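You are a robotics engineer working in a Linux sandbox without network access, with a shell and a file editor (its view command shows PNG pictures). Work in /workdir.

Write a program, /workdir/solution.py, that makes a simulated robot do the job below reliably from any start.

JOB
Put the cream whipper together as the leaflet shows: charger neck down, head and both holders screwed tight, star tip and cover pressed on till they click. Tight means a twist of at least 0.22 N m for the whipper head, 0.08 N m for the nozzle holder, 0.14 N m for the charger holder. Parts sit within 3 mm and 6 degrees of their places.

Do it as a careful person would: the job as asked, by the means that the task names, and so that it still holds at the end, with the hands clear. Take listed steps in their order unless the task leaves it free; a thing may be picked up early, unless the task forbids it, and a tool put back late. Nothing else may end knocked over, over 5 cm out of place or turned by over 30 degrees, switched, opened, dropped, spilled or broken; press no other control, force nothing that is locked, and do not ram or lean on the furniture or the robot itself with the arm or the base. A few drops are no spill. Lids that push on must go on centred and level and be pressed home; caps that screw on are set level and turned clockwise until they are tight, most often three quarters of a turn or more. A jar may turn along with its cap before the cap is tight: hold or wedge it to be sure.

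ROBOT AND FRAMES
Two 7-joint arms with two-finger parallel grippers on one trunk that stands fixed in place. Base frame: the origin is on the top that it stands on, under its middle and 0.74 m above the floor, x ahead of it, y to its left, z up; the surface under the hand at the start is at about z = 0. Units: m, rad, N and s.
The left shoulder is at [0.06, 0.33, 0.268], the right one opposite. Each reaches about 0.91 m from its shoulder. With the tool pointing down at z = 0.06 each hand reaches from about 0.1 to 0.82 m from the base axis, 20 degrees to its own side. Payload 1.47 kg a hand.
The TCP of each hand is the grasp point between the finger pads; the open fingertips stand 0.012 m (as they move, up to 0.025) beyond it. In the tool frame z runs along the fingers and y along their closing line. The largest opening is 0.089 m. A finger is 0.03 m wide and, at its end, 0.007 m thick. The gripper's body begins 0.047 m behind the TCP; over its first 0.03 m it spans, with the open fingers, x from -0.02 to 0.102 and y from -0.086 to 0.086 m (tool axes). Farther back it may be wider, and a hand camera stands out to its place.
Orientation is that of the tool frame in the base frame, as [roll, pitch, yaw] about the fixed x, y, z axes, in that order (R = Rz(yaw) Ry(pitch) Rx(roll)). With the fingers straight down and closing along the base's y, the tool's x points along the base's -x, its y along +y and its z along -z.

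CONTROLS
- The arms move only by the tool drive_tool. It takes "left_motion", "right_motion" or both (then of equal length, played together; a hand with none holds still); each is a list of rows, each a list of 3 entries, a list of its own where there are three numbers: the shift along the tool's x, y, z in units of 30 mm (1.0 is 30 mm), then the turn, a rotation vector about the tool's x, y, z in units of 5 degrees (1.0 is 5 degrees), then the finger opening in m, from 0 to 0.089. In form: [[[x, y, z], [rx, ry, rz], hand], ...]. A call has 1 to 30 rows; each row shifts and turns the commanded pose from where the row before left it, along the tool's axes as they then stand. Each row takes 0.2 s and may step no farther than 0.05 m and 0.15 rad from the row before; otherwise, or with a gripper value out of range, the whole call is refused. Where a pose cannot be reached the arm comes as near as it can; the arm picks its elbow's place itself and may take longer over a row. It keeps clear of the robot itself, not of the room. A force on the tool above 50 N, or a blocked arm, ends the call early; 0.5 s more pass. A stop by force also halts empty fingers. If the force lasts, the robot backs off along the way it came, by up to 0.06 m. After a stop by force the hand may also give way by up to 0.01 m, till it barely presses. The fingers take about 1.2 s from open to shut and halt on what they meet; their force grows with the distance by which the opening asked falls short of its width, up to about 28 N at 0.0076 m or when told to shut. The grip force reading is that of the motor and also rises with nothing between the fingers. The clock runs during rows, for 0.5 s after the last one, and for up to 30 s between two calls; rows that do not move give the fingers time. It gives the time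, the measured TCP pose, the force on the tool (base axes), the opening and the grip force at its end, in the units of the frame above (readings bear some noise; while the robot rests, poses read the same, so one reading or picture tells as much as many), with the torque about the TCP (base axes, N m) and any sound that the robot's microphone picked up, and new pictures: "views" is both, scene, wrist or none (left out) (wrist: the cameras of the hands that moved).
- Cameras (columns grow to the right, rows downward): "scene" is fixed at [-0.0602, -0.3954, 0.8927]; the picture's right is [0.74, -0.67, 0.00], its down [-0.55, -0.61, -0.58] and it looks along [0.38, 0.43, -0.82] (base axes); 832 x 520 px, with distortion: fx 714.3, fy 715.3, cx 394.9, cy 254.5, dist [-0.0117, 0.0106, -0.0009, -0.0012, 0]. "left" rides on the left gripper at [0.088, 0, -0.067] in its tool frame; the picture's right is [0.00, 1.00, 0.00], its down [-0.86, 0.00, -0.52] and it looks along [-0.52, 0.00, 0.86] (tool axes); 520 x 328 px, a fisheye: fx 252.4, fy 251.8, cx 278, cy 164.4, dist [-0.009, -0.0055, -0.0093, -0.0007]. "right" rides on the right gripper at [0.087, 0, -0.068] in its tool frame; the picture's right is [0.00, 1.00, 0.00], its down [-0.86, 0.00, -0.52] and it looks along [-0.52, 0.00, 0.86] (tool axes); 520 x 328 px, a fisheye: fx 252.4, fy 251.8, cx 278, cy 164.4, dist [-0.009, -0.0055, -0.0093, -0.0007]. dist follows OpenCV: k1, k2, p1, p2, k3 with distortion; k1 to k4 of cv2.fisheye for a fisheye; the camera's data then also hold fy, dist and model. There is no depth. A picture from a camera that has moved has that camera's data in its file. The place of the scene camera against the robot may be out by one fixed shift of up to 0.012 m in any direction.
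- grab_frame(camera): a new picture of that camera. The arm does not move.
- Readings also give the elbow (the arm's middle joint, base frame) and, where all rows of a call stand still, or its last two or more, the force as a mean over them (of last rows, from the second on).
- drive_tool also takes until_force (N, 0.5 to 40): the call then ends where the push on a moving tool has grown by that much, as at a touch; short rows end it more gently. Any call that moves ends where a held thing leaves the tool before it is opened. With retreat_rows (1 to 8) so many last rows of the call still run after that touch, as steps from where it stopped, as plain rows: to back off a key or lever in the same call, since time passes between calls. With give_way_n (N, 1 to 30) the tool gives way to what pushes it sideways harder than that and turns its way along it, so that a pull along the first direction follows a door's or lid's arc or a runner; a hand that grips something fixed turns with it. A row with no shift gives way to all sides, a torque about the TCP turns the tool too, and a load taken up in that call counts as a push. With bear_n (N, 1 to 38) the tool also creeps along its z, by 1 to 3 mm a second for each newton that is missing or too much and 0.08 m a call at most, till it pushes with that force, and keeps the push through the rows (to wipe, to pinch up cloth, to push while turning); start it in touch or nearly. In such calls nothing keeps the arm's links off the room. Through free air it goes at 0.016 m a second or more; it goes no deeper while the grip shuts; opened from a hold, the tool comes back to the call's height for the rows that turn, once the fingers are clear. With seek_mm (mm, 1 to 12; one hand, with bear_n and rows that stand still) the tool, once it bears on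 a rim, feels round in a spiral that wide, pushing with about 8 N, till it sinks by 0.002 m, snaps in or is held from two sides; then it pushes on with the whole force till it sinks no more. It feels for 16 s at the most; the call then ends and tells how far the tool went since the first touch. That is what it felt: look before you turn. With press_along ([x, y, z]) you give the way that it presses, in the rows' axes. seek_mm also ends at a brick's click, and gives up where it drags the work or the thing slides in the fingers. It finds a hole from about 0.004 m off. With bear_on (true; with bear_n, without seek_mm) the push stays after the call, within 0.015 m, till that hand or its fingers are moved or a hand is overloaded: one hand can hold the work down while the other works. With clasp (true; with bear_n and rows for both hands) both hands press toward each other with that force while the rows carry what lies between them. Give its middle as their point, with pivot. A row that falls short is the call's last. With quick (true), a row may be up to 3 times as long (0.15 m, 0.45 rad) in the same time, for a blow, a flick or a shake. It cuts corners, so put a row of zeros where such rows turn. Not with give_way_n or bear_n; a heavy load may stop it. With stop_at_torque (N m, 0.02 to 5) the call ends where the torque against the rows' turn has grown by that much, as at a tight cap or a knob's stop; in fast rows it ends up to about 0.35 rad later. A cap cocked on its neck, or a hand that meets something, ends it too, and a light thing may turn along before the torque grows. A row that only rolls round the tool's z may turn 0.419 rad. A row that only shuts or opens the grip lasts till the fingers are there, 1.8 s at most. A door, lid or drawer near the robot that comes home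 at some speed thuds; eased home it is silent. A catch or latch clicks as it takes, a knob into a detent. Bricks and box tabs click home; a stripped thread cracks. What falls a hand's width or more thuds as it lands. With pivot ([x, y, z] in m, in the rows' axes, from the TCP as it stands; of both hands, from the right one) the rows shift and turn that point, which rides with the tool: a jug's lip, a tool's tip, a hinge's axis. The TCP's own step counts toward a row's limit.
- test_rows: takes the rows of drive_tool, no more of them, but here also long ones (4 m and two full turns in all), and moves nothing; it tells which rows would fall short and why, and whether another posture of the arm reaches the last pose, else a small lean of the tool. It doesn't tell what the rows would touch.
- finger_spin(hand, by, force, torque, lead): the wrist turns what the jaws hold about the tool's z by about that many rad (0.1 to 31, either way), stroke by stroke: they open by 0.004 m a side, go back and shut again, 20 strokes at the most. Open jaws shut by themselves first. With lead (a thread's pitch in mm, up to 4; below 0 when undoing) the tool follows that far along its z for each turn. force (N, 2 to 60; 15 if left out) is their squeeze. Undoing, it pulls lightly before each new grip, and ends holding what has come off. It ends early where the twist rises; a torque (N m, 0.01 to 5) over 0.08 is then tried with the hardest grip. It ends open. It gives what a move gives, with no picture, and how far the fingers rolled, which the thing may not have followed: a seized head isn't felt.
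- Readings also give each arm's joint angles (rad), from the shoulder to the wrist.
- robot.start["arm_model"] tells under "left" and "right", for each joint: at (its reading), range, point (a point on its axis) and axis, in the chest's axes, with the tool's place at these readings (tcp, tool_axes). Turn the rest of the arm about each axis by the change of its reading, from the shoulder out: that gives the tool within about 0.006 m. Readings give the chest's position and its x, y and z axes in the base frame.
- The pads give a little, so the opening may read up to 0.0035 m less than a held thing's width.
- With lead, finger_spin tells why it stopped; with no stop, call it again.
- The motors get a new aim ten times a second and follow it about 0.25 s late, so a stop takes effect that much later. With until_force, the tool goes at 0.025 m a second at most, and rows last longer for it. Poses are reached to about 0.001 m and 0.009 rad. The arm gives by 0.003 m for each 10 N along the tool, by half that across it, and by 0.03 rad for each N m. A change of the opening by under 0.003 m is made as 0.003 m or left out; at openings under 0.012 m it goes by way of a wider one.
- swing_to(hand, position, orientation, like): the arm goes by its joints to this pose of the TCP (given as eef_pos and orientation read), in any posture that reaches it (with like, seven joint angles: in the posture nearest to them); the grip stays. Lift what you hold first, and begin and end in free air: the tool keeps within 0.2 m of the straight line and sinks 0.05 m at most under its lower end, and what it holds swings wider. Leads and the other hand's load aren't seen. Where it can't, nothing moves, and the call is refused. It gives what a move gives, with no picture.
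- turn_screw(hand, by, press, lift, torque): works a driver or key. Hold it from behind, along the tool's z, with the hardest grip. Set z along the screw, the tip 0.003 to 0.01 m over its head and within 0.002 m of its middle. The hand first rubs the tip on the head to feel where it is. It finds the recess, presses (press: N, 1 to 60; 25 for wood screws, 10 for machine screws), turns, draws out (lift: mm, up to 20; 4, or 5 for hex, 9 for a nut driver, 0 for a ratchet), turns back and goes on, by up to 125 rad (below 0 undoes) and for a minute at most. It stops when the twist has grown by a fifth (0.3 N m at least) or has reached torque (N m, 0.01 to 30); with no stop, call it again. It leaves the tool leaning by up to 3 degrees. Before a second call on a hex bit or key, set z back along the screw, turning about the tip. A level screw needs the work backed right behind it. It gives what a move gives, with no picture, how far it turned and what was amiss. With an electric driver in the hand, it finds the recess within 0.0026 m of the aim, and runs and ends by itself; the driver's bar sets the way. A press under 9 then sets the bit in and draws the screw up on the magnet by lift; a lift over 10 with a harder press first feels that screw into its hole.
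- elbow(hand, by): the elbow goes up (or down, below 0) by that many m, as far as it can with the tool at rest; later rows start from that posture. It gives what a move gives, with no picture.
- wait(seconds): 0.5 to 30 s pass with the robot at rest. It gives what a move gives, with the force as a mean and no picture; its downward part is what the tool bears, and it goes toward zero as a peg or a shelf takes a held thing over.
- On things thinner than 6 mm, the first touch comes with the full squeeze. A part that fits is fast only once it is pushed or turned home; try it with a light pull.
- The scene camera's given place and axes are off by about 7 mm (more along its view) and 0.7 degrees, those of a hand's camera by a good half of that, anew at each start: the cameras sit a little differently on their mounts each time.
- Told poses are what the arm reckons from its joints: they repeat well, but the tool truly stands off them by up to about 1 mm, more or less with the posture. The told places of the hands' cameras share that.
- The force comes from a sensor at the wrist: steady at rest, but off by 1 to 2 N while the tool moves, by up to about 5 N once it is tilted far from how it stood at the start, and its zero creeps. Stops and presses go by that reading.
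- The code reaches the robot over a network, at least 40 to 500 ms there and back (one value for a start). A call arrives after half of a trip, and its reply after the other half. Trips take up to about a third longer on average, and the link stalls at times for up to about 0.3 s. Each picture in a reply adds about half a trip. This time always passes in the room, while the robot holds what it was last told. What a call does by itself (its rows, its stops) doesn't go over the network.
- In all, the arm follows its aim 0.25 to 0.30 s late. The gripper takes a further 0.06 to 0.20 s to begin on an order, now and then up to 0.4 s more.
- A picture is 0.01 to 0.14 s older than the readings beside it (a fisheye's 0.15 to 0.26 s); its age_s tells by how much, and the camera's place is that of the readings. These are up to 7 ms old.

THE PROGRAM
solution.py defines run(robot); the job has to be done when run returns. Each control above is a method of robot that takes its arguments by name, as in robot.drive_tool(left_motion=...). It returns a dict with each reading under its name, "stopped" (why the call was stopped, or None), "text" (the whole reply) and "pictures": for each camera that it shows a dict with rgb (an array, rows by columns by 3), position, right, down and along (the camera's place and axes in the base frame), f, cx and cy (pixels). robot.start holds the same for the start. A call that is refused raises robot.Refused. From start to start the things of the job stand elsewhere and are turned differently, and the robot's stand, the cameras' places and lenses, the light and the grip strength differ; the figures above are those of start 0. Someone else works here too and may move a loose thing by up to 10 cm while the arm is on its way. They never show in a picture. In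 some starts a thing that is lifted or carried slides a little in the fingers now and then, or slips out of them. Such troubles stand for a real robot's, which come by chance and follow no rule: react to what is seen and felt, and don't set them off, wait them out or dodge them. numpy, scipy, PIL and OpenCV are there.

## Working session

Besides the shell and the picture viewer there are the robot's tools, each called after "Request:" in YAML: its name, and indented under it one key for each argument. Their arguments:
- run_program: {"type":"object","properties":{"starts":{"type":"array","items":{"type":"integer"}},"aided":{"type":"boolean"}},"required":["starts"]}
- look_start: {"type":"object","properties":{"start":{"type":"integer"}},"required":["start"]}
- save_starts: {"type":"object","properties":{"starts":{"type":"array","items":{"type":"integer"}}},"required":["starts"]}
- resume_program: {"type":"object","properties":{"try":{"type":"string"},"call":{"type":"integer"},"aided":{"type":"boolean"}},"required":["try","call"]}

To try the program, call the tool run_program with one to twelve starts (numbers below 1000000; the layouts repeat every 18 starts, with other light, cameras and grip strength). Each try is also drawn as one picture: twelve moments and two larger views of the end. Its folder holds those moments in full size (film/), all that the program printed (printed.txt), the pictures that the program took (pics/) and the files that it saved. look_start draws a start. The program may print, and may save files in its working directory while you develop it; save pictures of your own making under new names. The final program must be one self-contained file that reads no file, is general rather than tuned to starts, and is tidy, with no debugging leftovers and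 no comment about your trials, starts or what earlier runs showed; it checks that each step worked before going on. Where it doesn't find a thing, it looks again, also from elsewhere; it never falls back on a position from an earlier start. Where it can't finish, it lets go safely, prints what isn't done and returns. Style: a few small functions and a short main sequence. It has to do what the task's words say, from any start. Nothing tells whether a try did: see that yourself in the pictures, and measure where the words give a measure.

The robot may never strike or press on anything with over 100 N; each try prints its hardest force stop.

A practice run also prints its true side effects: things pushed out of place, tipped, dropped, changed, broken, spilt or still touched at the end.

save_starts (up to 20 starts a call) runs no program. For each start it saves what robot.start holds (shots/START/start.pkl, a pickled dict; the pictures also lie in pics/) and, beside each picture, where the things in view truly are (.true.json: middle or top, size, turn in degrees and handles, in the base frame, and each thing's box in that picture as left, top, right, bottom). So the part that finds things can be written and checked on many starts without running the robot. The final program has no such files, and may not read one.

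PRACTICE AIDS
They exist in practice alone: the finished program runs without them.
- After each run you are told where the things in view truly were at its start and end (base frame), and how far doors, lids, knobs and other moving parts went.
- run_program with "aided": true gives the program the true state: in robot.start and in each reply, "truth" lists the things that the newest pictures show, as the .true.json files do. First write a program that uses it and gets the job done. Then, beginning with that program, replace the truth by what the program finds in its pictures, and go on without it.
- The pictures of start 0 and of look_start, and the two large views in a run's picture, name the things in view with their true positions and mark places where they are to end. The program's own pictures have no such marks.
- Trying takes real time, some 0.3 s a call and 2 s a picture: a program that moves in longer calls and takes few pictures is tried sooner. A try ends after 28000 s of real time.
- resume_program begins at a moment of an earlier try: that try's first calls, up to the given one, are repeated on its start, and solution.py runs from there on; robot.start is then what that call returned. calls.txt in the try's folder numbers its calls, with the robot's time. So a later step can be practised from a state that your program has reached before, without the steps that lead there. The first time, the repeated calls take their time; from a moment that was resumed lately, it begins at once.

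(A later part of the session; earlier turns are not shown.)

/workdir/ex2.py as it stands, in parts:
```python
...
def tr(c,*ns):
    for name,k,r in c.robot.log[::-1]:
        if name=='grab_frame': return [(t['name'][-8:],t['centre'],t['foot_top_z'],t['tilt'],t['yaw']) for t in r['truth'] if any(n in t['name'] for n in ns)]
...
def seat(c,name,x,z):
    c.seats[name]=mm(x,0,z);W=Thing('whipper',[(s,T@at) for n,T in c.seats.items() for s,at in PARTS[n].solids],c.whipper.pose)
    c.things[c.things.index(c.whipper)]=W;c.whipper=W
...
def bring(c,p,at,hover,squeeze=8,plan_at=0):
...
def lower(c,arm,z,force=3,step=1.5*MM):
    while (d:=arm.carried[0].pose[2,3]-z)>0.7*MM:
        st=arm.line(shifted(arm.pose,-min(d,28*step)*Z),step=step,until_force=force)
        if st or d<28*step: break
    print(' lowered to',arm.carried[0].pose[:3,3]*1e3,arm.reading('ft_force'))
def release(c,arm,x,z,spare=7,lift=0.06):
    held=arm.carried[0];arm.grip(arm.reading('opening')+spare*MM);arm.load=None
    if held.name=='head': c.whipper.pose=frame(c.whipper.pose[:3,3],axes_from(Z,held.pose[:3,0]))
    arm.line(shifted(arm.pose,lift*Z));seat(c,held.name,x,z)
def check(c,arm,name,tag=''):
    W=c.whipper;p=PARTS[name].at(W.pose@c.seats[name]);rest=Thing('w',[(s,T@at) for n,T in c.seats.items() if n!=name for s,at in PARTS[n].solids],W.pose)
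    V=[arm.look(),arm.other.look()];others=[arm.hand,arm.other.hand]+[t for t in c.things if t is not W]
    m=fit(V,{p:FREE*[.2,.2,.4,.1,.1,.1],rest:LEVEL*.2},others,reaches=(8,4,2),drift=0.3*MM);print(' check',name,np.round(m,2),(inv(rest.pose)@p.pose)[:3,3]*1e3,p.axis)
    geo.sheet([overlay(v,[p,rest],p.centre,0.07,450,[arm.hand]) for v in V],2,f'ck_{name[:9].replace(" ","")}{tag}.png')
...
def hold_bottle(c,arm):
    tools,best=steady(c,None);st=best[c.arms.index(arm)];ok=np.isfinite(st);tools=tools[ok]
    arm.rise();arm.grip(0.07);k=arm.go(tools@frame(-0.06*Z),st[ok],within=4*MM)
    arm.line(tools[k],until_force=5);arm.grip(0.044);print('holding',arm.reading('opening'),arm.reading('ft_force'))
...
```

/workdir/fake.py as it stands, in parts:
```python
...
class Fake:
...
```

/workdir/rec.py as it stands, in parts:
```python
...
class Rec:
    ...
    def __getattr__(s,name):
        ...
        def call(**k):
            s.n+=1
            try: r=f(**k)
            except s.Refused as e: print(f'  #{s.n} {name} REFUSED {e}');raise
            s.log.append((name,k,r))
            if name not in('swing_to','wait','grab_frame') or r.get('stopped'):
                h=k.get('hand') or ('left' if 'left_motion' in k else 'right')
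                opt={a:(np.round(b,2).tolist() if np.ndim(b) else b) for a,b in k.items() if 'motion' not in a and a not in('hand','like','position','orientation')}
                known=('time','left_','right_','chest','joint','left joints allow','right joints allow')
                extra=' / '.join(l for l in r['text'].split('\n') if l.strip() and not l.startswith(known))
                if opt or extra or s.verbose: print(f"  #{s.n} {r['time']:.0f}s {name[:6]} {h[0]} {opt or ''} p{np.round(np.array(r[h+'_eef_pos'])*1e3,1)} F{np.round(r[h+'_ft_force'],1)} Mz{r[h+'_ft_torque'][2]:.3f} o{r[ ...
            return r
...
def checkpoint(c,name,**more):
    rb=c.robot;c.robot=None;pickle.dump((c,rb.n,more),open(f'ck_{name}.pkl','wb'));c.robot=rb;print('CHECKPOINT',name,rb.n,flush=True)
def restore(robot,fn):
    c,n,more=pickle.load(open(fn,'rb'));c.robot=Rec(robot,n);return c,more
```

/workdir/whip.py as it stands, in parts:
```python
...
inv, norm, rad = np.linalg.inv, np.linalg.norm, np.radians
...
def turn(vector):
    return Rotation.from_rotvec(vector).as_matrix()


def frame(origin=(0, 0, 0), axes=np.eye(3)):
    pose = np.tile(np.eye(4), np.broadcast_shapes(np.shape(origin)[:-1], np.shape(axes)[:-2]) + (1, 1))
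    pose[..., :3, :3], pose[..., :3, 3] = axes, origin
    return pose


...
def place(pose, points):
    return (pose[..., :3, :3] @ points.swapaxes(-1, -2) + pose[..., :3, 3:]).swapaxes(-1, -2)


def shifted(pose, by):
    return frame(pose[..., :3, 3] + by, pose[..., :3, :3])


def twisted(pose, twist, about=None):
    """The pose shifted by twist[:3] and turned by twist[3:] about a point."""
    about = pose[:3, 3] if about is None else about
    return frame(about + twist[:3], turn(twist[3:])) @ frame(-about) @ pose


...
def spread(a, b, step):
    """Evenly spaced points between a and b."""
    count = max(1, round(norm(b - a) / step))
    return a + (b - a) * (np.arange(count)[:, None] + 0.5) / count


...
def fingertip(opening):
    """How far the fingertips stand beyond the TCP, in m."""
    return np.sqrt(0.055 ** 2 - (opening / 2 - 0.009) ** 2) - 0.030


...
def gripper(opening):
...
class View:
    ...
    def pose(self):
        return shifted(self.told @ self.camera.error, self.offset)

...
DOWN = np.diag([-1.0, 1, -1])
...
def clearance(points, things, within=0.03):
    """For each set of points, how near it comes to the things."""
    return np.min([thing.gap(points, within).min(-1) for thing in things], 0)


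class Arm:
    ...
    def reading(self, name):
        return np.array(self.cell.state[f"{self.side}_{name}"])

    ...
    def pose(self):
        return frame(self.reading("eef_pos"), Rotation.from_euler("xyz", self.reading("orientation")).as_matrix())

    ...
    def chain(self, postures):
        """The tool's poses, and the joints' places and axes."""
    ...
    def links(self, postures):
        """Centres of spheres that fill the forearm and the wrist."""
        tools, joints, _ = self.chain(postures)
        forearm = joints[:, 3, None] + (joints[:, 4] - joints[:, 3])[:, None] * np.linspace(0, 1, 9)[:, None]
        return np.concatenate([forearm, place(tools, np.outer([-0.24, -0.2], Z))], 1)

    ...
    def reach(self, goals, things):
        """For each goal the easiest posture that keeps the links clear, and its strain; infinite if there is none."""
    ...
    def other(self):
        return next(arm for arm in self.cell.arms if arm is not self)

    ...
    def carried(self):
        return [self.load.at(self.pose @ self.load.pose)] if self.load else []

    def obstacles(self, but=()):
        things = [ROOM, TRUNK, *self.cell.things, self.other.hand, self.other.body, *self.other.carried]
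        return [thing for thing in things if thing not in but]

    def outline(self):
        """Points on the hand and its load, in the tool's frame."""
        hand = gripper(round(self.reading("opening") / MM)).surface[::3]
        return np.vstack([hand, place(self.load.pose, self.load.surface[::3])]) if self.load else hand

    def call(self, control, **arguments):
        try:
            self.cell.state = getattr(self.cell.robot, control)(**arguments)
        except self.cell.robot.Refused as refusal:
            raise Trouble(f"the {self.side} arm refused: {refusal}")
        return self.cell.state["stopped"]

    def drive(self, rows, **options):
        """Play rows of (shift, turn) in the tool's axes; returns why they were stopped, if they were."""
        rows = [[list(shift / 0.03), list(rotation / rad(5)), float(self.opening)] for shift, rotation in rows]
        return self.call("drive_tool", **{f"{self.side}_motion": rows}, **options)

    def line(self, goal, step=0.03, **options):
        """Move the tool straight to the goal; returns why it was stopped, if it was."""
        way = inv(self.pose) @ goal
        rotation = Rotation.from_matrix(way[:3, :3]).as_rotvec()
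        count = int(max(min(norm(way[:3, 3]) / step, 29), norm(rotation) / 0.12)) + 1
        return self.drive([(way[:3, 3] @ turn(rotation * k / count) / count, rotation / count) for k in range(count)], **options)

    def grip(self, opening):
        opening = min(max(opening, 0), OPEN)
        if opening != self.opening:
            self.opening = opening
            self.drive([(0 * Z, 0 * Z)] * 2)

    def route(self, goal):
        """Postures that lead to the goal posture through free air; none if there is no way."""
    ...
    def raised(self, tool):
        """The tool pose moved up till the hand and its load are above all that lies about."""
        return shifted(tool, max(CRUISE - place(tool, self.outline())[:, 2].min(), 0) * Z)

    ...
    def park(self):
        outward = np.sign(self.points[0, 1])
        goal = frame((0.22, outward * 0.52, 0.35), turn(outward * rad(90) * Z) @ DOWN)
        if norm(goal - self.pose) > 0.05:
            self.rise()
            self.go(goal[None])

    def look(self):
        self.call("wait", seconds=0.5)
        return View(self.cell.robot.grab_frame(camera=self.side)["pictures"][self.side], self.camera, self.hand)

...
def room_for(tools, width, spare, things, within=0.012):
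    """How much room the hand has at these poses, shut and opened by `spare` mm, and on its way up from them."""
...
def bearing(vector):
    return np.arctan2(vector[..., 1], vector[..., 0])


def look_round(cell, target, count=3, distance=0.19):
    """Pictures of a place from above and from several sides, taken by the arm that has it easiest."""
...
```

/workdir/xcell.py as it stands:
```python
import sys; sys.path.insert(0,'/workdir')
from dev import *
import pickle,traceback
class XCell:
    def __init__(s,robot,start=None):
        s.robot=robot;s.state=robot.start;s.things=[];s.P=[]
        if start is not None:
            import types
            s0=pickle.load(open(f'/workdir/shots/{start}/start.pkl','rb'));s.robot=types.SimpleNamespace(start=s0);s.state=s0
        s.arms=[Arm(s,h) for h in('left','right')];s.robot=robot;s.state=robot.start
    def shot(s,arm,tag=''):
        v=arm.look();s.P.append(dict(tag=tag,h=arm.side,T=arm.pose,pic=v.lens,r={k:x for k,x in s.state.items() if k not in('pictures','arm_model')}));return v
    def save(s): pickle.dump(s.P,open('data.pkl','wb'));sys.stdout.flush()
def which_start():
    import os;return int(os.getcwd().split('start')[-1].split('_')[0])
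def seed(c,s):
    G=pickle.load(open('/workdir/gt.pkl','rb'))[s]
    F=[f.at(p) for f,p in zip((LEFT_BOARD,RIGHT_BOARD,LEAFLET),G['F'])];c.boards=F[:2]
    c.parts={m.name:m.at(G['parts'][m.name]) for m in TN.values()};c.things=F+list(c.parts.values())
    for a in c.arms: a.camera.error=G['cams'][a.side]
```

```bash
cd /workdir; cat > lg.sh <<'E'
#!/bin/bash
cat /workdir/runs/$1*/log.txt | sed 's/stopped in row \([0-9]*\) ([a-z ]*): \(.\{0,28\}\)[^/]*/STOP \1 \2/' | cut -c1-${2:-200}
E
chmod +x lg.sh; ./lg.sh 026 260
```

```text
[('ing tube', [0.322, 0.056, 0.108], [0.083, 0.132], 0, 103.0), ('gasket', [0.321, 0.056, 0.132], [0.126, 0.137], 7, 14.0)]
  #212 260s drive_ l {'until_force': 6} p[321.3  54.9 157.5] F[0.1 0.4 0.7] Mz-0.010 o35.9 g0 j7 0.66 STOP 14 the force on the tool change
[('r bottle', [0.321, 0.056, 0.059], [0.0, 0.118], 0, -78.0), ('ing tube', [0.322, 0.056, 0.108], [0.083, 0.132], 0, 103.0), ('gasket', [0.321, 0.055, 0.131], [0.128, 0.133], 0, 14.0)] tips 0.13324136013499785
  #217 266s drive_ l {'until_force': 12} p[322.1  54.6 151.8] F[-1.9  1.6  9.1] Mz-0.020 o36.4 g1 j7 0.66 
[('r bottle', [0.322, 0.056, 0.059], [0.0, 0.118], 0, -78.0), ('ing tube', [0.322, 0.056, 0.108], [0.083, 0.132], 0, 103.0), ('gasket', [0.323, 0.055, 0.125], [0.122, 0.128], 0, 13.0)] tips 0.12734136013499786
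  #222 270s drive_ l {'until_force': 20} p[322.2  54.6 149. ] F[ 0.5  1.8 11.8] Mz-0.040 o36.4 g1 j7 0.67 
[('r bottle', [0.321, 0.056, 0.059], [0.0, 0.118], 0, -78.0), ('ing tube', [0.322, 0.056, 0.108], [0.083, 0.132], 0, 103.0), ('gasket', [0.322, 0.055, 0.123], [0.12, 0.125], 0, 14.0)] tips 0.12474136013499784
  #227 273s drive_ l {'until_force': 35} p[322.2  54.5 148.6] F[ 0.4  2.9 17.1] Mz-0.040 o37.2 g3 j7 0.67 
[('r bottle', [0.321, 0.055, 0.059], [0.0, 0.118], 0, -78.0), ('ing tube', [0.322, 0.056, 0.107], [0.083, 0.132], 0, 103.0), ('gasket', [0.322, 0.055, 0.122], [0.12, 0.125], 0, 14.0)] tips 0.12434136013499786
  #232 277s drive_ l  p[319.1  57.4 189.4] F[-0.5  1.  -0.1] Mz-0.020 o35.9 g0 j7 0.65 STOP 3 the held thing left the tool
 check gasket [0.61 0.59] [  1.4   -1.11 119.61] [-0.   -0.01  1.  ]
[('r bottle', [0.321, 0.056, 0.059], [0.0, 0.118], 0, -78.0), ('ing tube', [0.322, 0.056, 0.108], [0.083, 0.132], 0, 102.0), ('gasket', [0.323, 0.055, 0.123], [0.12, 0.125], 0, 13.0)]
CHECKPOINT gasket 237
Traceback (most recent call last):
  File "solution.py", line 12, in run
    a=bring(c,P['head'],mm(z=104),0.032);lower(c,a,0.100,step=MM);a.other.look();print(tr(c,'head','bottle'))
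  File "/workdir/ex2.py", line 29, in bring
    goal=c.whipper.pose@at;refit(c,p)
                           ~~~~~^^^^^
  File "/workdir/ex2.py", line 12, in refit
    V=look_round(c,p.centre);old=p.centre
  File "/workdir/whip.py", line 752, in look_round
    arm.other.park()
    ~~~~~~~~~~~~~~^^
  File "/workdir/whip.py", line 638, in park
    self.go(goal[None])
    ~~~~~~~^^^^^^^^^^^^
  File "/workdir/whip.py", line 623, in go
    raise Trouble(f"the {self.side} arm finds no free way")
whip.Trouble: the right arm finds no free way
```

```bash
cd /workdir; tail -3 runs/026_start1/calls.txt; cat > t11.py <<'E'
from ex2 import *;from fake import *
c,n,m=pickle.load(open('/workdir/runs/026_start1/ck_gasket.pkl','rb'));L,R=c.arms
rb=Fake(1);rb.cell=c;rb.state=dict(c.state);c.robot=rb
import whip
for k in range(6):
    goal = frame((0.22, -0.52, 0.35), turn(-rad(90) * Z) @ DOWN)
    q,st=R.reach(goal[None],R.obstacles());t=time.time();print(len(R.route(q[0])),time.time()-t)
print(place(R.pose,R.outline())[:,2].min(),R.raised(R.pose)-R.pose)
E
OMP_NUM_THREADS=1 python t11.py
```

```text
235 279.5 s grab_frame
236 280.6 s wait
237 280.7 s grab_frame
0 8.907933712005615
4 3.226834774017334
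0 7.799881219863892
0 7.128492593765259
3 1.6335844993591309
0 6.959223031997681
0.09425115869210873 [[0. 0. 0. 0.]
 [0. 0. 0. 0.]
 [0. 0. 0. 0.]
 [0. 0. 0. 0.]]
```

```bash
cd /workdir; cat > t11.py <<'E'
from ex2 import *;from fake import *
c,n,m=pickle.load(open('/workdir/runs/026_start1/ck_gasket.pkl','rb'));L,R=c.arms
goal = frame((0.22, -0.52, 0.35), turn(-rad(90) * Z) @ DOWN)
q,st=R.reach(goal[None],R.obstacles());Q=spread(R.posture,q[0],0.15)[:9];T=R.chain(Q)[0]
print(T[:,:3,3].T,place(T,R.outline())[...,2].min(1)*1e3)
for t in R.obstacles():
    a,b=clearance(place(T,R.outline()),[t])*1e3,clearance(R.links(Q),[t],0.1)*1e3
    if a.min()<25 or b.min()<70: print(t.name,a,b)
E
OMP_NUM_THREADS=1 python t11.py
```

```text
[[ 0.28  0.33  0.38  0.42  0.44  0.45  0.46  0.45  0.43]
 [ 0.03 -0.01 -0.05 -0.1  -0.16 -0.22 -0.28 -0.34 -0.38]
 [ 0.17  0.2   0.23  0.25  0.27  0.29  0.31  0.32  0.32]] [108.36 136.44 163.33 188.92 212.63 234.08 253.07 266.5  276.02]
whipper [18.2 30.  30.  30.  30.  30.  30.  30.  30. ] [100. 100. 100. 100. 100. 100. 100. 100. 100.]
hand [ 7.9  -6.55 -0.09  1.62 30.   30.   30.   30.   30.  ] [100.   100.   100.    93.16  87.41 100.   100.   100.   100.  ]
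```

```bash
cd /workdir; cat >> ex2.py <<'E'
def top(c,arm,x,ztip,width,spins=SPINS):
    tools=c.whipper.pose@mm(x,0,ztip)@spins@frame(axes=DOWN)@frame(-fingertip(width*MM)*Z)
    return tools
E
cat > solution.py <<'E'
import sys; sys.path.insert(0,'/workdir')
from ex2 import *
def run(robot):
    sys.stdout=open('log.txt','w');c,m=restore(robot,'/workdir/runs/026_start1/ck_gasket.pkl');c.robot.verbose=False;L,R=c.arms;P=c.parts
    try:
        L.park();R.park()
        a=bring(c,P['head'],mm(z=104),0.032);lower(c,a,0.100,step=MM);a.other.look();print(tr(c,'head','bottle'))
        release(c,a,0,113,spare=12);check(c,a,'head');print(tr(c,'head','bottle'))
        checkpoint(c,'head',side=a.side);a.park();a.other.park()
        hold_bottle(c,L);L.look();print(tr(c,'head','bottle'),L.pose)
        T=top(c,R,0,113+20,57.4);room=room_for(T,57.4,14,[c.whipper,L.hand],0.01);print(room*1e3)
        print(clearance(place(T,gripper(57).surface),[L.hand])*1e3)
        R.grip(0.072);ok=room>3*MM;T=T[ok];q,st=R.reach(T,R.obstacles());print(q[:,6],st)
        k=R.go(shifted(T,0.05*Z),q[:,6]);R.line(T[k],until_force=5);R.grip(0);print(R.cell.state['text'])
        checkpoint(c,'held')
    except Exception: traceback.print_exc(file=sys.stdout)
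    sys.stdout.flush()
E
```

```text
(no output)
```

Request:
resume_program:
  try: "026_start1"
  call: 237
  aided: true

```text
start 1: the program ran to its end; ended at 375 s after 67 calls; force stops 0; side effects: cw bottle is still touched; picture: runs/027_start1/film.png
truly, at the start (base frame, m): whipper bottle middle [0.321, 0.056, 0.059], turned -78.0 degrees; grip sleeve middle [0.474, 0.204, 0.032], turned -178.0 degrees; measuring tube middle [0.224, 0.198, 0.034], turned 117.0 degrees; gasket middle [0.42, 0.294, 0.022], turned 85.0 degrees; valve piston middle [0.235, -0.183, 0.028], turned -86.0 degrees; cream charger middle [0.234, -0.277, 0.033], turned 122.0 degrees; whipper head middle [0.376, 0.217, 0.038], turned 98.0 degrees; nozzle holder middle [0.474, -0.107, 0.021], turned 138.0 degrees; charger holder middle [0.301, -0.212, 0.024], turned -171.0 degrees; star tip middle [0.403, -0.074, 0.017], turned -108.0 degrees; tip cover middle [0.465, -0.249, 0.019], turned -97.0 degrees; drying board middle [0.347, -0.159, 0.019], turned -89.0 degrees; leaflet middle [0.63, 0.03, 0.133], turned -90.0 degrees; drying board middle [0.361, 0.248, 0.012], turned -95.0 degrees
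truly, at the end (base frame, m): whipper bottle middle [0.322, 0.055, 0.059], turned -75.0 degrees; grip sleeve middle [0.321, 0.055, 0.034], turned 154.0 degrees; valve piston middle [0.235, -0.183, 0.028], turned -86.0 degrees; cream charger middle [0.234, -0.277, 0.033], turned 122.0 degrees; whipper head middle [0.312, 0.057, 0.141], turned 78.0 degrees; nozzle holder middle [0.474, -0.107, 0.021], turned 138.0 degrees; charger holder middle [0.301, -0.212, 0.024], turned -171.0 degrees; star tip middle [0.403, -0.074, 0.017], turned -108.0 degrees; tip cover middle [0.465, -0.249, 0.019], turned -97.0 degrees; drying board middle [0.361, 0.248, 0.012], turned -95.0 degrees; drying board middle [0.347, -0.159, 0.019], turned -89.0 degrees; leaflet middle [0.63, 0.03, 0.133], turned -90.0 degrees
```

```bash
cd /workdir; ./lg.sh 027 260
```

```text
head refit [0.48] [-0.05 -0.11  0.  ] [0. 0. 1.]
grasp left (np.float64(57.4), np.float64(73.4)) [ 0.  0. 15.] [ 0.  0. -1.]
  #257 310s drive_ l {'until_force': 8} p[385.3 218.   45.9] F[0.1 0.6 0.7] Mz-0.010 o72.8 g0 j7 1.25 
 align head [0.56 0.53] held moved [0.85 0.6  1.53] W [-0.14  0.59  0.21] err [-0.63  2.33 -1.14] rot [ 0.43 -0.73  0.  ]
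 align head [0.57 0.54] held moved [0.13 0.1  0.34] W [-0.11  0.08  0.12] err [-0.41 -0.37 -0.36] rot [ 0.11 -0.19  0.  ]
 align head [0.59 0.52] held moved [-0.15 -0.19 -0.4 ] W [ 0.15 -0.11  0.15] err [1.07 0.19 0.49] rot [ 0.08 -0.17  0.  ]
  #282 341s drive_ l {'until_force': 3} p[319.7  55.2 150. ] F[-0.1  1.6 -0.6] Mz-0.030 o58.0 g24 j7 1.33 STOP 23 the force on the tool change
 lowered to [321.5   56.1  114.99] [-0.1  1.6 -0.6]
[('r bottle', [0.321, 0.056, 0.059], [0.0, 0.119], 1, -78.0), ('per head', [0.311, 0.058, 0.142], [0.113, 0.171], 1, 76.0)]
 check head [0.53 0.62] [  0.3   -0.66 113.4 ] [0.01 0.   1.  ]
[('r bottle', [0.32, 0.057, 0.059], [0.0, 0.118], 0, -77.0), ('per head', [0.31, 0.059, 0.141], [0.113, 0.17], 0, 77.0)]
CHECKPOINT head 290
steady left 42 3.742592691901783 [0.87 0.03 0.07 0.01] [-0.02 -0.03  1.  ]
steady right 10 3.957802164958238 [5.41 0.17 0.07 0.01] [-0.11  0.13  0.98]
  #300 371s drive_ l {'until_force': 5} p[331.   65.7  73.9] F[1.7 0.5 1.1] Mz-0.150 o69.7 g0 j7 -2.83 
holding 0.0512 [0.7 1.3 1.3]
[('r bottle', [0.322, 0.055, 0.059], [0.0, 0.118], 0, -75.0), ('per head', [0.312, 0.057, 0.141], [0.113, 0.17], 0, 78.0)] [[-0.03 -0.77 -0.64  0.33]
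 [-0.03  0.64 -0.77  0.07]
 [ 1.   -0.   -0.04  0.07]
 [ 0.    0.    0.    1.  ]]
[-2.4 -2.  -1.6 -0.1 -0.1 -0.1 -0.1 -0.1 -0.1 -0.1 -0.1 -2.  -2.4 -2.  -1.6 -0.1 -0.1 -0.1 -0.1 -0.1 -0.1 -0.1 -0.1 -2. ]
[30.   27.87 23.9  14.35 13.11 13.18 18.15 24.73 30.   30.   30.   30.   30.   27.87 23.9  14.35 13.11 13.18 18.15 24.73 30.   30.   30.   30.  ]
Traceback (most recent call last):
  File "solution.py", line 13, in run
    R.grip(0.072);ok=room>3*MM;T=T[ok];q,st=R.reach(T,R.obstacles());print(q[:,6],st)
                                            ~~~~~~~^^^^^^^^^^^^^^^^^
  File "/workdir/whip.py", line 528, in reach
    best = strain.reshape(len(goals), -1).argmin(1) + len(seeds) * np.arange(len(goals))
           ~~~~~~~~~~~~~~^^^^^^^^^^^^^^^^
ValueError: cannot reshape array of size 0 into shape (0,newaxis)
```

```bash
cd /workdir; tail -1 runs/027_start1/calls.txt; cat > solution.py <<'E'
import sys; sys.path.insert(0,'/workdir')
from ex2 import *
def run(robot):
    sys.stdout=open('log.txt','w');c,m=restore(robot,'/workdir/runs/027_start1/ck_head.pkl');c.robot.verbose=False;L,R=c.arms;P=c.parts
    c.state=robot.start;c.robot.n=304;L.opening=0.044;R.opening=0.072
    try:
        W=c.whipper;V=[L.look()];w0=W.pose;print(fit(V,{W:LEVEL*[.2,.2,0,0,0,.3]},[L.hand],reaches=(8,4,2)),(W.pose-w0)[:3,3]*1e3)
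        T=top(c,R,0,113+18,57.4);room=room_for(T,61,11,[c.whipper,L.hand],0.01);print(room*1e3)
        ok=room>1.5*MM;T=T[ok];q,st=R.reach(T,R.obstacles());print(q[:,6],st)
        k=R.go(shifted(T,0.05*Z),q[:,6]);R.line(T[k],until_force=5);R.grip(0);print([l for l in c.state['text'].split('\n') if 'allow' in l])
        checkpoint(c,'held');c.robot.verbose=True
        for k in range(9):
            st=R.drive([(0*Z,rad(5)*Z)]*6,bear_n=4,stop_at_torque=0.12);L.look();print(tr(c,'head','bottle'),L.reading('ft_torque'))
            if st: break
        checkpoint(c,'turned')
    except Exception: traceback.print_exc(file=sys.stdout)
    sys.stdout.flush()
E
```

```text
304 375.0 s drive_tool
```

Request:
resume_program:
  try: "027_start1"
  call: 304
  aided: true

```text
start 1: the program ran to its end; ended at 413 s after 33 calls; force stops 0; side effects: cw bottle is still touched; cw head is still touched; picture: runs/028_start1/film.png
truly, at the start (base frame, m): whipper bottle middle [0.321, 0.056, 0.059], turned -78.0 degrees; grip sleeve middle [0.474, 0.204, 0.032], turned -178.0 degrees; measuring tube middle [0.224, 0.198, 0.034], turned 117.0 degrees; gasket middle [0.42, 0.294, 0.022], turned 85.0 degrees; valve piston middle [0.235, -0.183, 0.028], turned -86.0 degrees; cream charger middle [0.234, -0.277, 0.033], turned 122.0 degrees; whipper head middle [0.376, 0.217, 0.038], turned 98.0 degrees; nozzle holder middle [0.474, -0.107, 0.021], turned 138.0 degrees; charger holder middle [0.301, -0.212, 0.024], turned -171.0 degrees; star tip middle [0.403, -0.074, 0.017], turned -108.0 degrees; tip cover middle [0.465, -0.249, 0.019], turned -97.0 degrees; drying board middle [0.347, -0.159, 0.019], turned -89.0 degrees; leaflet middle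 [0.63, 0.03, 0.133], turned -90.0 degrees; drying board middle [0.361, 0.248, 0.012], turned -95.0 degrees
truly, at the end (base frame, m): whipper bottle middle [0.323, 0.056, 0.059], turned -75.0 degrees; grip sleeve middle [0.322, 0.056, 0.034], turned 154.0 degrees; valve piston middle [0.235, -0.183, 0.028], turned -86.0 degrees; cream charger middle [0.234, -0.277, 0.033], turned 122.0 degrees; whipper head middle [0.321, 0.046, 0.14], turned 169.0 degrees; nozzle holder middle [0.474, -0.107, 0.021], turned 138.0 degrees; charger holder middle [0.301, -0.212, 0.024], turned -171.0 degrees; star tip middle [0.403, -0.074, 0.017], turned -108.0 degrees; tip cover middle [0.465, -0.249, 0.019], turned -97.0 degrees; drying board middle [0.361, 0.248, 0.012], turned -95.0 degrees; drying board middle [0.347, -0.159, 0.019], turned -89.0 degrees; leaflet middle [0.63, 0.03, 0.133], turned -90.0 degrees
```

```bash
cd /workdir; ./lg.sh 028 260
```

```text
[np.float64(0.4551410046303336)] [2.18 0.44 0.  ]
[-1.8 -2.2 -0.6  1.9  1.9  1.9  1.9  1.9  1.9  1.9  0.4 -2.2 -1.8 -2.2 -0.6  1.9  1.9  1.9  1.9  1.9  1.9  1.9  0.4 -2.2]
[ 1.97  1.71  1.45  1.19  0.92  0.66  0.4  -1.17 -1.43 -1.69 -1.96 -2.22 -2.48 -2.74] [0.39 0.39 0.39 0.39 0.39 0.39 0.39 0.39 0.39 0.39 0.39 0.39 0.39 0.8 ]
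  #309 384s drive_ r {'until_force': 5} p[322.7  57.3 153.4] F[-0.3  0.   0.4] Mz0.010 o72.0 g0 j7 -2.73 
["right joints allow a turn about the tool's z of: [5.76, -0.349]"]
CHECKPOINT held 310
  #311 388s drive_ r {'bear_n': 4, 'stop_at_torque': 0.12} p[324.5  55.6 153.7] F[ 1.3 -4.7  3. ] Mz0.030 o58.0 g28 j7 -2.21 
[('r bottle', [0.322, 0.056, 0.059], [0.0, 0.119], 1, -75.0), ('per head', [0.314, 0.063, 0.141], [0.113, 0.17], 1, 49.0)] [ 0.03 -0.29 -0.24]
  #314 391s drive_ r {'bear_n': 4, 'stop_at_torque': 0.12} p[324.2  54.7 153.6] F[ 2.1 -5.4  2.5] Mz0.040 o58.0 g28 j7 -1.69 
[('r bottle', [0.322, 0.056, 0.059], [0.0, 0.119], 1, -75.0), ('per head', [0.319, 0.067, 0.141], [0.112, 0.17], 1, 19.0)] [ 0.19 -0.33 -0.26]
  #317 394s drive_ r {'bear_n': 4, 'stop_at_torque': 0.12} p[324.1  54.8 153.6] F[-1.6 -8.8  6. ] Mz0.060 o58.0 g28 j7 -1.17 
[('r bottle', [0.322, 0.056, 0.06], [0.0, 0.119], 1, -75.0), ('per head', [0.325, 0.068, 0.141], [0.112, 0.171], 1, -11.0)] [-0.22 -0.05 -0.22]
  #320 397s drive_ r {'bear_n': 4, 'stop_at_torque': 0.12} p[323.6  55.  153.6] F[-1.1 -7.4  4.7] Mz0.050 o58.0 g28 j7 -0.65 
[('r bottle', [0.323, 0.057, 0.06], [0.0, 0.12], 1, -75.0), ('per head', [0.33, 0.066, 0.141], [0.112, 0.171], 1, -41.0)] [-0.09 -0.08 -0.25]
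  #323 400s drive_ r {'bear_n': 4, 'stop_at_torque': 0.12} p[322.8  55.2 153.5] F[-1.6 -6.5  3.9] Mz0.040 o58.0 g28 j7 -0.13 
[('r bottle', [0.323, 0.057, 0.06], [0.0, 0.12], 1, -75.0), ('per head', [0.334, 0.062, 0.141], [0.111, 0.171], 1, -71.0)] [-0.06  0.08 -0.25]
  #326 403s drive_ r {'bear_n': 4, 'stop_at_torque': 0.12} p[322.3  55.4 153.2] F[-2.3 -5.1  3.9] Mz0.050 o58.0 g27 j7 0.41 
[('r bottle', [0.323, 0.056, 0.06], [0.0, 0.119], 1, -75.0), ('per head', [0.335, 0.056, 0.141], [0.111, 0.17], 1, -101.0)] [ 0.17  0.09 -0.19]
  #329 406s drive_ r {'bear_n': 4, 'stop_at_torque': 0.12} p[321.7  55.8 152.6] F[-2.3 -3.7  2.1] Mz0.030 o58.0 g28 j7 0.93 
[('r bottle', [0.323, 0.056, 0.059], [0.0, 0.119], 1, -75.0), ('per head', [0.332, 0.05, 0.141], [0.112, 0.17], 1, -131.0)] [ 0.36  0.05 -0.22]
  #332 409s drive_ r {'bear_n': 4, 'stop_at_torque': 0.12} p[321.5  56.3 152.2] F[-2.2 -2.6  2.1] Mz0.040 o58.0 g28 j7 1.45 
[('r bottle', [0.323, 0.056, 0.059], [0.0, 0.118], 0, -75.0), ('per head', [0.327, 0.046, 0.14], [0.112, 0.169], 0, -161.0)] [ 0.44 -0.13 -0.21]
  #335 412s drive_ r {'bear_n': 4, 'stop_at_torque': 0.12} p[322.   57.5 152.2] F[-1.8 -3.   3.6] Mz0.040 o58.0 g27 j7 1.96 
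[('r bottle', [0.323, 0.056, 0.059], [0.0, 0.118], 0, -75.0), ('per head', [0.321, 0.046, 0.14], [0.111, 0.169], 0, 169.0)] [ 0.24 -0.11 -0.16]
CHECKPOINT turned 337
```

```bash
cd /workdir; cat > solution.py <<'E'
import sys; sys.path.insert(0,'/workdir')
from ex2 import *
def run(robot):
    sys.stdout=open('log.txt','w');c,m=restore(robot,'/workdir/runs/028_start1/ck_turned.pkl');c.robot.verbose=False;L,R=c.arms;P=c.parts
    try:
        W=c.whipper;W.pose=twisted(W.pose,np.r_[0,0,0,-rad(270)*Z])
        for n in range(3):
            R.grip(0.072);R.line(shifted(R.pose,0.035*Z));V=[L.look(),R.look()];w0=W.pose;print(fit(V,{W:LEVEL*[.2,.2,0,0,0,.3]},[L.hand,R.hand],reaches=(8,4,2),drift=0.3*MM),(W.pose-w0)[:3,3]*1e3,W.pose[:3,3]*1e3,tr(c,'head','bottle'))
            T=top(c,R,0,112+18,57.4);room=room_for(T,61,11,[c.whipper,L.hand],0.01)
            ok=room>1.5*MM;T=T[ok];q,st=R.reach(T,R.obstacles())
            k=R.go(shifted(T,0.035*Z),q[:,6],within=0.004);R.line(T[k],until_force=5);R.grip(0)
            for k in range(27):
                st=R.drive([(0*Z,rad(2.5)*Z)]*4,bear_n=4,stop_at_torque=0.15);W.pose=twisted(W.pose,np.r_[0,0,0,-rad(10)*Z])
                if st or R.reading('ft_torque')[2]>0.1: break
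            if k<26: break
        L.look();print(tr(c,'head','bottle'));checkpoint(c,'snug');c.robot.verbose=True
        for k in range(14):
            R.drive([(0*Z,rad(1)*Z)]*2)
            if R.reading('ft_torque')[2]>0.36: break
        R.call('wait',seconds=2);print(R.reading('ft_torque'));L.look();print(tr(c,'head','bottle'));R.grip(0.072);checkpoint(c,'tight')
    except Exception: traceback.print_exc(file=sys.stdout)
    sys.stdout.flush()
E
```

```text
(no output)
```

Request:
resume_program:
  try: "028_start1"
  call: 337
  aided: true

```text
start 1: the program ran to its end; ended at 589 s after 125 calls; force stops 0; side effects: cw bottle is still touched; picture: runs/029_start1/film.png
truly, at the start (base frame, m): whipper bottle middle [0.321, 0.056, 0.059], turned -78.0 degrees; grip sleeve middle [0.474, 0.204, 0.032], turned -178.0 degrees; measuring tube middle [0.224, 0.198, 0.034], turned 117.0 degrees; gasket middle [0.42, 0.294, 0.022], turned 85.0 degrees; valve piston middle [0.235, -0.183, 0.028], turned -86.0 degrees; cream charger middle [0.234, -0.277, 0.033], turned 122.0 degrees; whipper head middle [0.376, 0.217, 0.038], turned 98.0 degrees; nozzle holder middle [0.474, -0.107, 0.021], turned 138.0 degrees; charger holder middle [0.301, -0.212, 0.024], turned -171.0 degrees; star tip middle [0.403, -0.074, 0.017], turned -108.0 degrees; tip cover middle [0.465, -0.249, 0.019], turned -97.0 degrees; drying board middle [0.347, -0.159, 0.019], turned -89.0 degrees; leaflet middle [0.63, 0.03, 0.133], turned -90.0 degrees; drying board middle [0.361, 0.248, 0.012], turned -95.0 degrees
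truly, at the end (base frame, m): whipper bottle middle [0.322, 0.054, 0.059], turned -75.0 degrees; grip sleeve middle [0.321, 0.055, 0.034], turned 154.0 degrees; valve piston middle [0.235, -0.183, 0.028], turned -86.0 degrees; cream charger middle [0.234, -0.277, 0.033], turned 122.0 degrees; whipper head middle [0.312, 0.057, 0.135], turned 74.0 degrees; nozzle holder middle [0.474, -0.107, 0.021], turned 138.0 degrees; charger holder middle [0.301, -0.212, 0.024], turned -171.0 degrees; star tip middle [0.403, -0.074, 0.017], turned -108.0 degrees; tip cover middle [0.465, -0.249, 0.019], turned -97.0 degrees; drying board middle [0.361, 0.248, 0.012], turned -95.0 degrees; drying board middle [0.347, -0.159, 0.019], turned -89.0 degrees; leaflet middle [0.63, 0.03, 0.133], turned -90.0 degrees
```

```bash
cd /workdir; ./lg.sh 029 260 | sed "s/{'bear_n.*}//; s/drive_ r//" | awk 'NR<3 || NR%2==0 || NR>14'
```

```text
[np.float64(0.4264935511055308)] [-1.41 -2.01  0.  ] [321.64  54.4    0.46] [('r bottle', [0.323, 0.055, 0.059], [0.0, 0.118], 0, -75.0), ('per head', [0.321, 0.045, 0.14], [0.111, 0.169], 0, 169.0)]
  #347 428s  {'until_force': 5} p[321.1  54.5 150.9] F[-0.3 -0.1  0.3] Mz0.010 o71.5 g0 j7 -2.73 
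  #350 433s   p[321.6  54.4 150.9] F[-0.9 -2.2  3.7] Mz0.060 o58.0 g28 j7 -2.38 
  #352 436s   p[321.5  54.9 150.8] F[-1.5 -2.8  4.5] Mz0.000 o58.0 g28 j7 -2.02 
  #354 438s   p[321.5  54.9 150.6] F[-1.3 -2.3  3.6] Mz0.040 o58.0 g27 j7 -1.68 
  #356 441s   p[321.6  55.  150.3] F[-1.  -0.9  3.8] Mz0.040 o58.0 g27 j7 -1.33 
  #358 444s   p[321.8  55.  150.2] F[-1.2 -0.9  5.8] Mz0.050 o58.0 g27 j7 -0.99 
  #360 447s   p[321.7  55.  150.1] F[1.2 0.1 3.2] Mz0.020 o58.0 g28 j7 -0.64 
  #361 448s   p[321.5  54.7 150.1] F[ 1.4 -0.1  3. ] Mz0.010 o58.0 g28 j7 -0.46 
  #362 450s   p[321.7  54.7 150.1] F[2.4 0.9 2. ] Mz0.040 o58.0 g27 j7 -0.29 
  #363 451s   p[322.   54.9 150. ] F[ 1.3 -1.5  5.2] Mz0.050 o58.0 g28 j7 -0.11 
  #364 452s   p[322.1  54.7 149.9] F[ 1.3 -0.8  3.5] Mz0.050 o58.0 g28 j7 0.06 
  #365 454s   p[322.5  54.7 149.4] F[ 1.4 -0.7  4.9] Mz0.050 o58.0 g27 j7 0.24 
  #366 455s   p[322.4  54.6 149.4] F[ 1.3 -1.2  3.5] Mz0.040 o58.0 g27 j7 0.41 
  #367 457s   p[322.4  54.4 149.4] F[ 1.4 -1.9  4. ] Mz0.020 o58.0 g27 j7 0.58 
  #368 458s   p[322.4  54.3 149.3] F[ 1.9 -1.8  5.4] Mz0.030 o58.0 g28 j7 0.76 
  #369 459s   p[322.3  54.2 149.5] F[ 1.7 -1.4  5. ] Mz0.040 o58.0 g28 j7 0.94 
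  #370 461s   p[322.2  54.  149.5] F[ 1.4 -0.7  3.5] Mz0.020 o58.0 g28 j7 1.11 
  #371 462s   p[322.2  54.  149.4] F[ 1.2 -3.2  6.3] Mz-0.030 o58.0 g27 j7 1.28 
  #372 464s   p[322.2  53.9 149.3] F[ 3.1 -1.1  3.6] Mz0.050 o58.0 g28 j7 1.46 
  #373 465s   p[322.2  54.  149.3] F[ 1.3 -2.4  4.6] Mz0.040 o58.0 g28 j7 1.63 
  #374 466s   p[321.9  53.7 149.2] F[ 0.6 -4.   4. ] Mz0.030 o58.0 g28 j7 1.80 
  #375 468s   p[321.8  53.5 149.1] F[ 0.8 -3.3  4.3] Mz0.040 o58.0 g28 j7 1.98 
[np.float64(0.37340251954334674)] [-0.3 -1.   0. ] [321.34  53.4    0.46] [('r bottle', [0.322, 0.055, 0.059], [0.0, 0.118], 0, -75.0), ('per head', [0.332, 0.053, 0.138], [0.11, 0.167], 0, -101.0)]
  #386 484s  {'until_force': 5} p[321.4  53.2 151.8] F[-0.6 -0.4  0.3] Mz0.010 o71.5 g0 j7 -2.74 
  #388 488s   p[321.4  53.5 151.6] F[-2.1 -2.1  4.8] Mz0.050 o58.0 g28 j7 -2.56 
  #389 489s   p[321.4  53.5 151.6] F[-1.1 -0.5  2.8] Mz0.030 o58.0 g28 j7 -2.39 
  #390 490s   p[321.4  53.7 151.5] F[-1.5 -1.4  5.1] Mz0.050 o58.0 g27 j7 -2.21 
  #391 492s   p[321.5  53.7 151.5] F[-1.5 -0.9  2.9] Mz0.020 o58.0 g28 j7 -2.04 
  #392 493s   p[321.5  54.1 151.4] F[-0.9 -0.8  3.5] Mz0.020 o58.0 g28 j7 -1.87 
  #393 495s   p[321.2  53.8 151.4] F[-0.4  0.4  3.3] Mz0.010 o58.0 g27 j7 -1.69 
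  #394 496s   p[321.1  53.8 151.4] F[0.9 2.5 2. ] Mz0.060 o58.0 g28 j7 -1.52 
  #395 497s   p[321.3  54.  151.3] F[-0.6 -0.7  5.1] Mz0.050 o58.0 g28 j7 -1.34 
  #396 499s   p[321.6  54.1 151.2] F[-0.6 -0.9  5.9] Mz0.020 o58.0 g28 j7 -1.17 
  #397 500s   p[321.5  53.8 151.2] F[0.8 2.  2.9] Mz0.050 o58.0 g28 j7 -1.00 
  #398 502s   p[321.5  53.6 151.1] F[0.9 2.7 2.3] Mz0.030 o58.0 g27 j7 -0.83 
  #399 503s   p[321.6  53.6 151.1] F[-0.2  1.9  3.1] Mz0.050 o58.0 g27 j7 -0.65 
  #400 504s   p[321.9  53.9 150.9] F[-0.4  0.2  3.8] Mz0.060 o58.0 g27 j7 -0.48 
  #401 506s   p[321.8  53.7 150.9] F[0.2 1.5 3.3] Mz0.050 o58.0 g28 j7 -0.30 
  #402 507s   p[321.7  53.6 150.9] F[0.4 1.7 3.3] Mz0.050 o58.0 g28 j7 -0.13 
  #403 509s   p[321.9  53.7 150.9] F[0.6 1.5 3.1] Mz0.060 o58.0 g28 j7 0.05 
  #404 510s   p[322.2  53.8 150.8] F[0.2 0.5 5. ] Mz0.060 o58.0 g28 j7 0.23 
  #405 511s   p[321.7  53.4 150.8] F[0.7 1.  3.9] Mz0.050 o58.0 g28 j7 0.40 
  #406 513s   p[322.3  53.7 150.6] F[-0.7  0.   5.1] Mz0.030 o58.0 g28 j7 0.57 
  #407 514s   p[322.   53.5 150.6] F[1.  0.2 3.6] Mz0.060 o58.0 g27 j7 0.75 
  #408 516s   p[321.9  53.5 150.6] F[1.  0.1 3.6] Mz0.040 o58.0 g27 j7 0.93 
  #409 517s   p[322.1  53.4 150.5] F[0.3 0.3 3.4] Mz0.050 o58.0 g28 j7 1.10 
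  #410 518s   p[322.   53.3 150.4] F[0.7 0.6 3.5] Mz0.050 o58.0 g27 j7 1.27 
  #411 520s   p[321.8  53.3 150.4] F[ 1.3 -0.9  4.5] Mz0.000 o58.0 g28 j7 1.45 
  #412 521s   p[321.9  53.1 150.3] F[0.6 0.1 3.6] Mz0.030 o58.0 g28 j7 1.62 
  #413 523s   p[321.6  53.1 150.3] F[ 0.7 -1.   4.5] Mz0.060 o58.0 g28 j7 1.79 
  #414 524s   p[321.7  53.  150.2] F[1.2 0.2 3. ] Mz-0.010 o58.0 g27 j7 1.97 
[np.float64(0.30146266569647656)] [ 0.3 -0.6  0. ] [321.64  52.8    0.46] [('r bottle', [0.322, 0.054, 0.059], [0.0, 0.118], 0, -75.0), ('per head', [0.324, 0.065, 0.137], [0.108, 0.166], 0, -11.0)]
  #425 540s  {'until_force': 5} p[321.6  53.  152.4] F[-0.1 -0.4  0.4] Mz0.010 o71.5 g0 j7 -2.78 
  #427 543s   p[321.4  53.7 152.3] F[-1.4 -2.1  4.5] Mz0.050 o58.0 g28 j7 -2.61 
  #428 544s   p[321.3  53.6 152.3] F[-0.6 -0.9  3.1] Mz0.060 o58.0 g27 j7 -2.43 
  #429 546s   p[321.3  53.6 152.2] F[-0.7 -0.9  4.7] Mz0.050 o58.0 g28 j7 -2.26 
  #430 547s   p[321.2  53.6 152.2] F[-0.2 -0.5  3. ] Mz0.060 o58.0 g28 j7 -2.08 
  #431 549s   p[321.   53.3 152.2] F[0.3 1.5 2.6] Mz0.050 o58.0 g28 j7 -1.91 
  #432 550s   p[321.1  53.7 152.1] F[0.3 0.9 1.3] Mz0.050 o58.0 g27 j7 -1.74 
  #433 552s   p[321.2  53.8 151.9] F[-0.8 -0.2  3.3] Mz0.050 o58.0 g28 j7 -1.56 
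  #434 553s   p[321.2  53.6 151.9] F[0.5 2.1 2.2] Mz0.010 o58.0 g28 j7 -1.39 
  #435 554s   p[321.4  53.8 151.8] F[0.3 1.2 3.5] Mz0.010 o58.0 g28 j7 -1.22 
  #436 556s   p[321.3  53.8 151.8] F[-0.3  0.   3.7] Mz0.050 o58.0 g28 j7 -1.04 
  #437 557s   p[321.3  53.6 151.9] F[1.  1.9 3. ] Mz0.050 o58.0 g27 j7 -0.87 
  #438 558s   p[321.6  53.9 151.8] F[0.3 0.2 5.3] Mz0.050 o58.0 g28 j7 -0.70 
  #439 560s   p[321.3  53.5 151.8] F[1.2 2.1 3.1] Mz0.060 o58.0 g28 j7 -0.52 
  #440 561s   p[321.4  53.6 151.8] F[0.7 1.6 3.3] Mz0.050 o58.0 g28 j7 -0.35 
  #441 563s   p[321.8  53.8 151.6] F[-0.1  1.   5.6] Mz0.060 o58.0 g27 j7 -0.17 
  #442 564s   p[321.8  53.7 151.6] F[0.2 1.2 5.4] Mz0.060 o58.0 g27 j7 0.00 
  #443 566s   p[321.8  53.6 151.5] F[0.1 1.4 4.9] Mz0.050 o58.0 g28 j7 0.17 
  #444 567s   p[322.   53.7 151.5] F[0.4 1.6 3. ] Mz0.010 o58.0 g28 j7 0.36 
  #445 568s   p[321.7  53.5 151.5] F[0.1 0.5 3.7] Mz0.050 o58.0 g27 j7 0.53 
  #446 570s   p[321.9  53.5 151.4] F[0.5 0.3 5.1] Mz0.060 o58.0 g27 j7 0.70 
  #447 571s   p[321.7  53.5 151.4] F[0.7 0.6 3.7] Mz0.050 o58.0 g27 j7 0.88 
  #448 573s   p[321.8  53.5 151.3] F[ 0.9 -0.5  3.4] Mz0.060 o58.0 g27 j7 1.06 
  #449 574s   p[321.8  53.4 151.3] F[0.5 0.8 4.3] Mz0.030 o58.0 g28 j7 1.23 
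  #450 575s   p[321.9  53.4 151.2] F[-0.3 -0.7  4.9] Mz-0.010 o58.0 g28 j7 1.40 
  #451 577s   p[321.9  53.3 151. ] F[-0.1 -0.2  5.9] Mz0.060 o58.0 g28 j7 1.57 
  #452 578s   p[321.6  53.4 151. ] F[ 1.  -1.5  4. ] Mz0.060 o58.0 g27 j7 1.75 
  #453 580s   p[321.6  53.4 150.7] F[ 0.2 -1.5  4.7] Mz0.180 o58.0 g28 j7 1.92 
[('r bottle', [0.322, 0.054, 0.059], [0.0, 0.118], 0, -75.0), ('per head', [0.312, 0.056, 0.136], [0.107, 0.164], 0, 79.0)]
CHECKPOINT snug 455
  #456 582s   p[321.4  53.3 150.7] F[ 0.4 -0.9  5. ] Mz0.250 o58.0 g27 j7 1.95 
  #457 583s   p[321.5  53.3 150.7] F[ 0.8 -0.5  2.6] Mz0.240 o58.0 g28 j7 1.98 
  #458 584s   p[321.4  53.3 150.7] F[ 0.7 -0.2  3.4] Mz0.370 o58.0 g28 j7 2.01 
[0.05 0.01 0.32]
[('r bottle', [0.322, 0.054, 0.059], [0.0, 0.118], 0, -76.0), ('per head', [0.312, 0.057, 0.135], [0.107, 0.164], 0, 74.0)]
  #462 589s   p[321.3  53.4 149.1] F[-0.1 -0.4  0.4] Mz0.020 o72.3 g0 j7 2.02 
CHECKPOINT tight 462
```

```bash
cd /workdir; sed -i "s/if opt or extra or s.verbose:/if extra or s.verbose:/" rec.py; cat >> ex2.py <<'E'
def rewhip(c,z=False):
    W=c.whipper;V=look_round(c,W.pose[:3,3]+0.14*Z,distance=0.17);w0=W.pose
    print('whipper',np.round(fit(V,{W:LEVEL},[t for t in c.things if t is not W],reaches=(8,4,2),drift=0.3*MM),2),(W.pose-w0)[:3,3]*1e3,'x heading',np.degrees(bearing(w0[:3,0])),np.degrees(bearing(W.pose[:3,0])))
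def done(a): a.park();a.other.park()
E
cat > solution.py <<'E'
import sys; sys.path.insert(0,'/workdir')
from ex2 import *
def run(robot):
    sys.stdout=open('log.txt','w');c,m=restore(robot,'/workdir/runs/029_start1/ck_tight.pkl');c.robot.verbose=False;L,R=c.arms;P=c.parts
    try:
        R.line(shifted(R.pose,0.06*Z));L.grip(0.07);L.line(L.pose@frame(-0.06*Z));done(R);seat(c,'head',0,107);c.whipper.pose[2,3]=0;rewhip(c)
        a=bring(c,P['piston'],mm(NOZZLE_PORT,0,140),0.026);lower(c,a,0.125,step=MM);release(c,a,NOZZLE_PORT,135);check(c,a,'piston');print(tr(c,'piston','bottle'));done(a)
        checkpoint(c,'piston')
        a=bring(c,P['nozzle holder'],mm(NOZZLE_PORT,0,156),0.022);lower(c,a,0.145,step=MM);a.other.look();print(tr(c,'nozzle','bottle'));release(c,a,NOZZLE_PORT,a.carried[0].pose[2,3]*1e3);check(c,a,'nozzle holder');print(tr(c,'nozzle','bottle'));done(a)
        checkpoint(c,'nozzle')
    except Exception: traceback.print_exc(file=sys.stdout)
    sys.stdout.flush()
E
```

```text
(no output)
```

Request:
resume_program:
  try: "029_start1"
  call: 462
  aided: true

```text
start 1: the program ran to its end; ended at 762 s after 125 calls; force stops 0; side effects: none; picture: runs/030_start1/film.png
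truly, at the start (base frame, m): whipper bottle middle [0.321, 0.056, 0.059], turned -78.0 degrees; grip sleeve middle [0.474, 0.204, 0.032], turned -178.0 degrees; measuring tube middle [0.224, 0.198, 0.034], turned 117.0 degrees; gasket middle [0.42, 0.294, 0.022], turned 85.0 degrees; valve piston middle [0.235, -0.183, 0.028], turned -86.0 degrees; cream charger middle [0.234, -0.277, 0.033], turned 122.0 degrees; whipper head middle [0.376, 0.217, 0.038], turned 98.0 degrees; nozzle holder middle [0.474, -0.107, 0.021], turned 138.0 degrees; charger holder middle [0.301, -0.212, 0.024], turned -171.0 degrees; star tip middle [0.403, -0.074, 0.017], turned -108.0 degrees; tip cover middle [0.465, -0.249, 0.019], turned -97.0 degrees; drying board middle [0.347, -0.159, 0.019], turned -89.0 degrees; leaflet middle [0.63, 0.03, 0.133], turned -90.0 degrees; drying board middle [0.361, 0.248, 0.012], turned -95.0 degrees
truly, at the end (base frame, m): whipper bottle middle [0.322, 0.054, 0.059], turned -75.0 degrees; grip sleeve middle [0.322, 0.054, 0.034], turned 154.0 degrees; cream charger middle [0.234, -0.277, 0.033], turned 122.0 degrees; whipper head middle [0.312, 0.057, 0.135], turned 74.0 degrees; nozzle holder middle [0.317, 0.038, 0.179], turned -54.0 degrees; charger holder middle [0.3, -0.21, 0.024], turned 97.0 degrees; star tip middle [0.403, -0.074, 0.017], turned -108.0 degrees; tip cover middle [0.462, -0.249, 0.019], turned 177.0 degrees
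```

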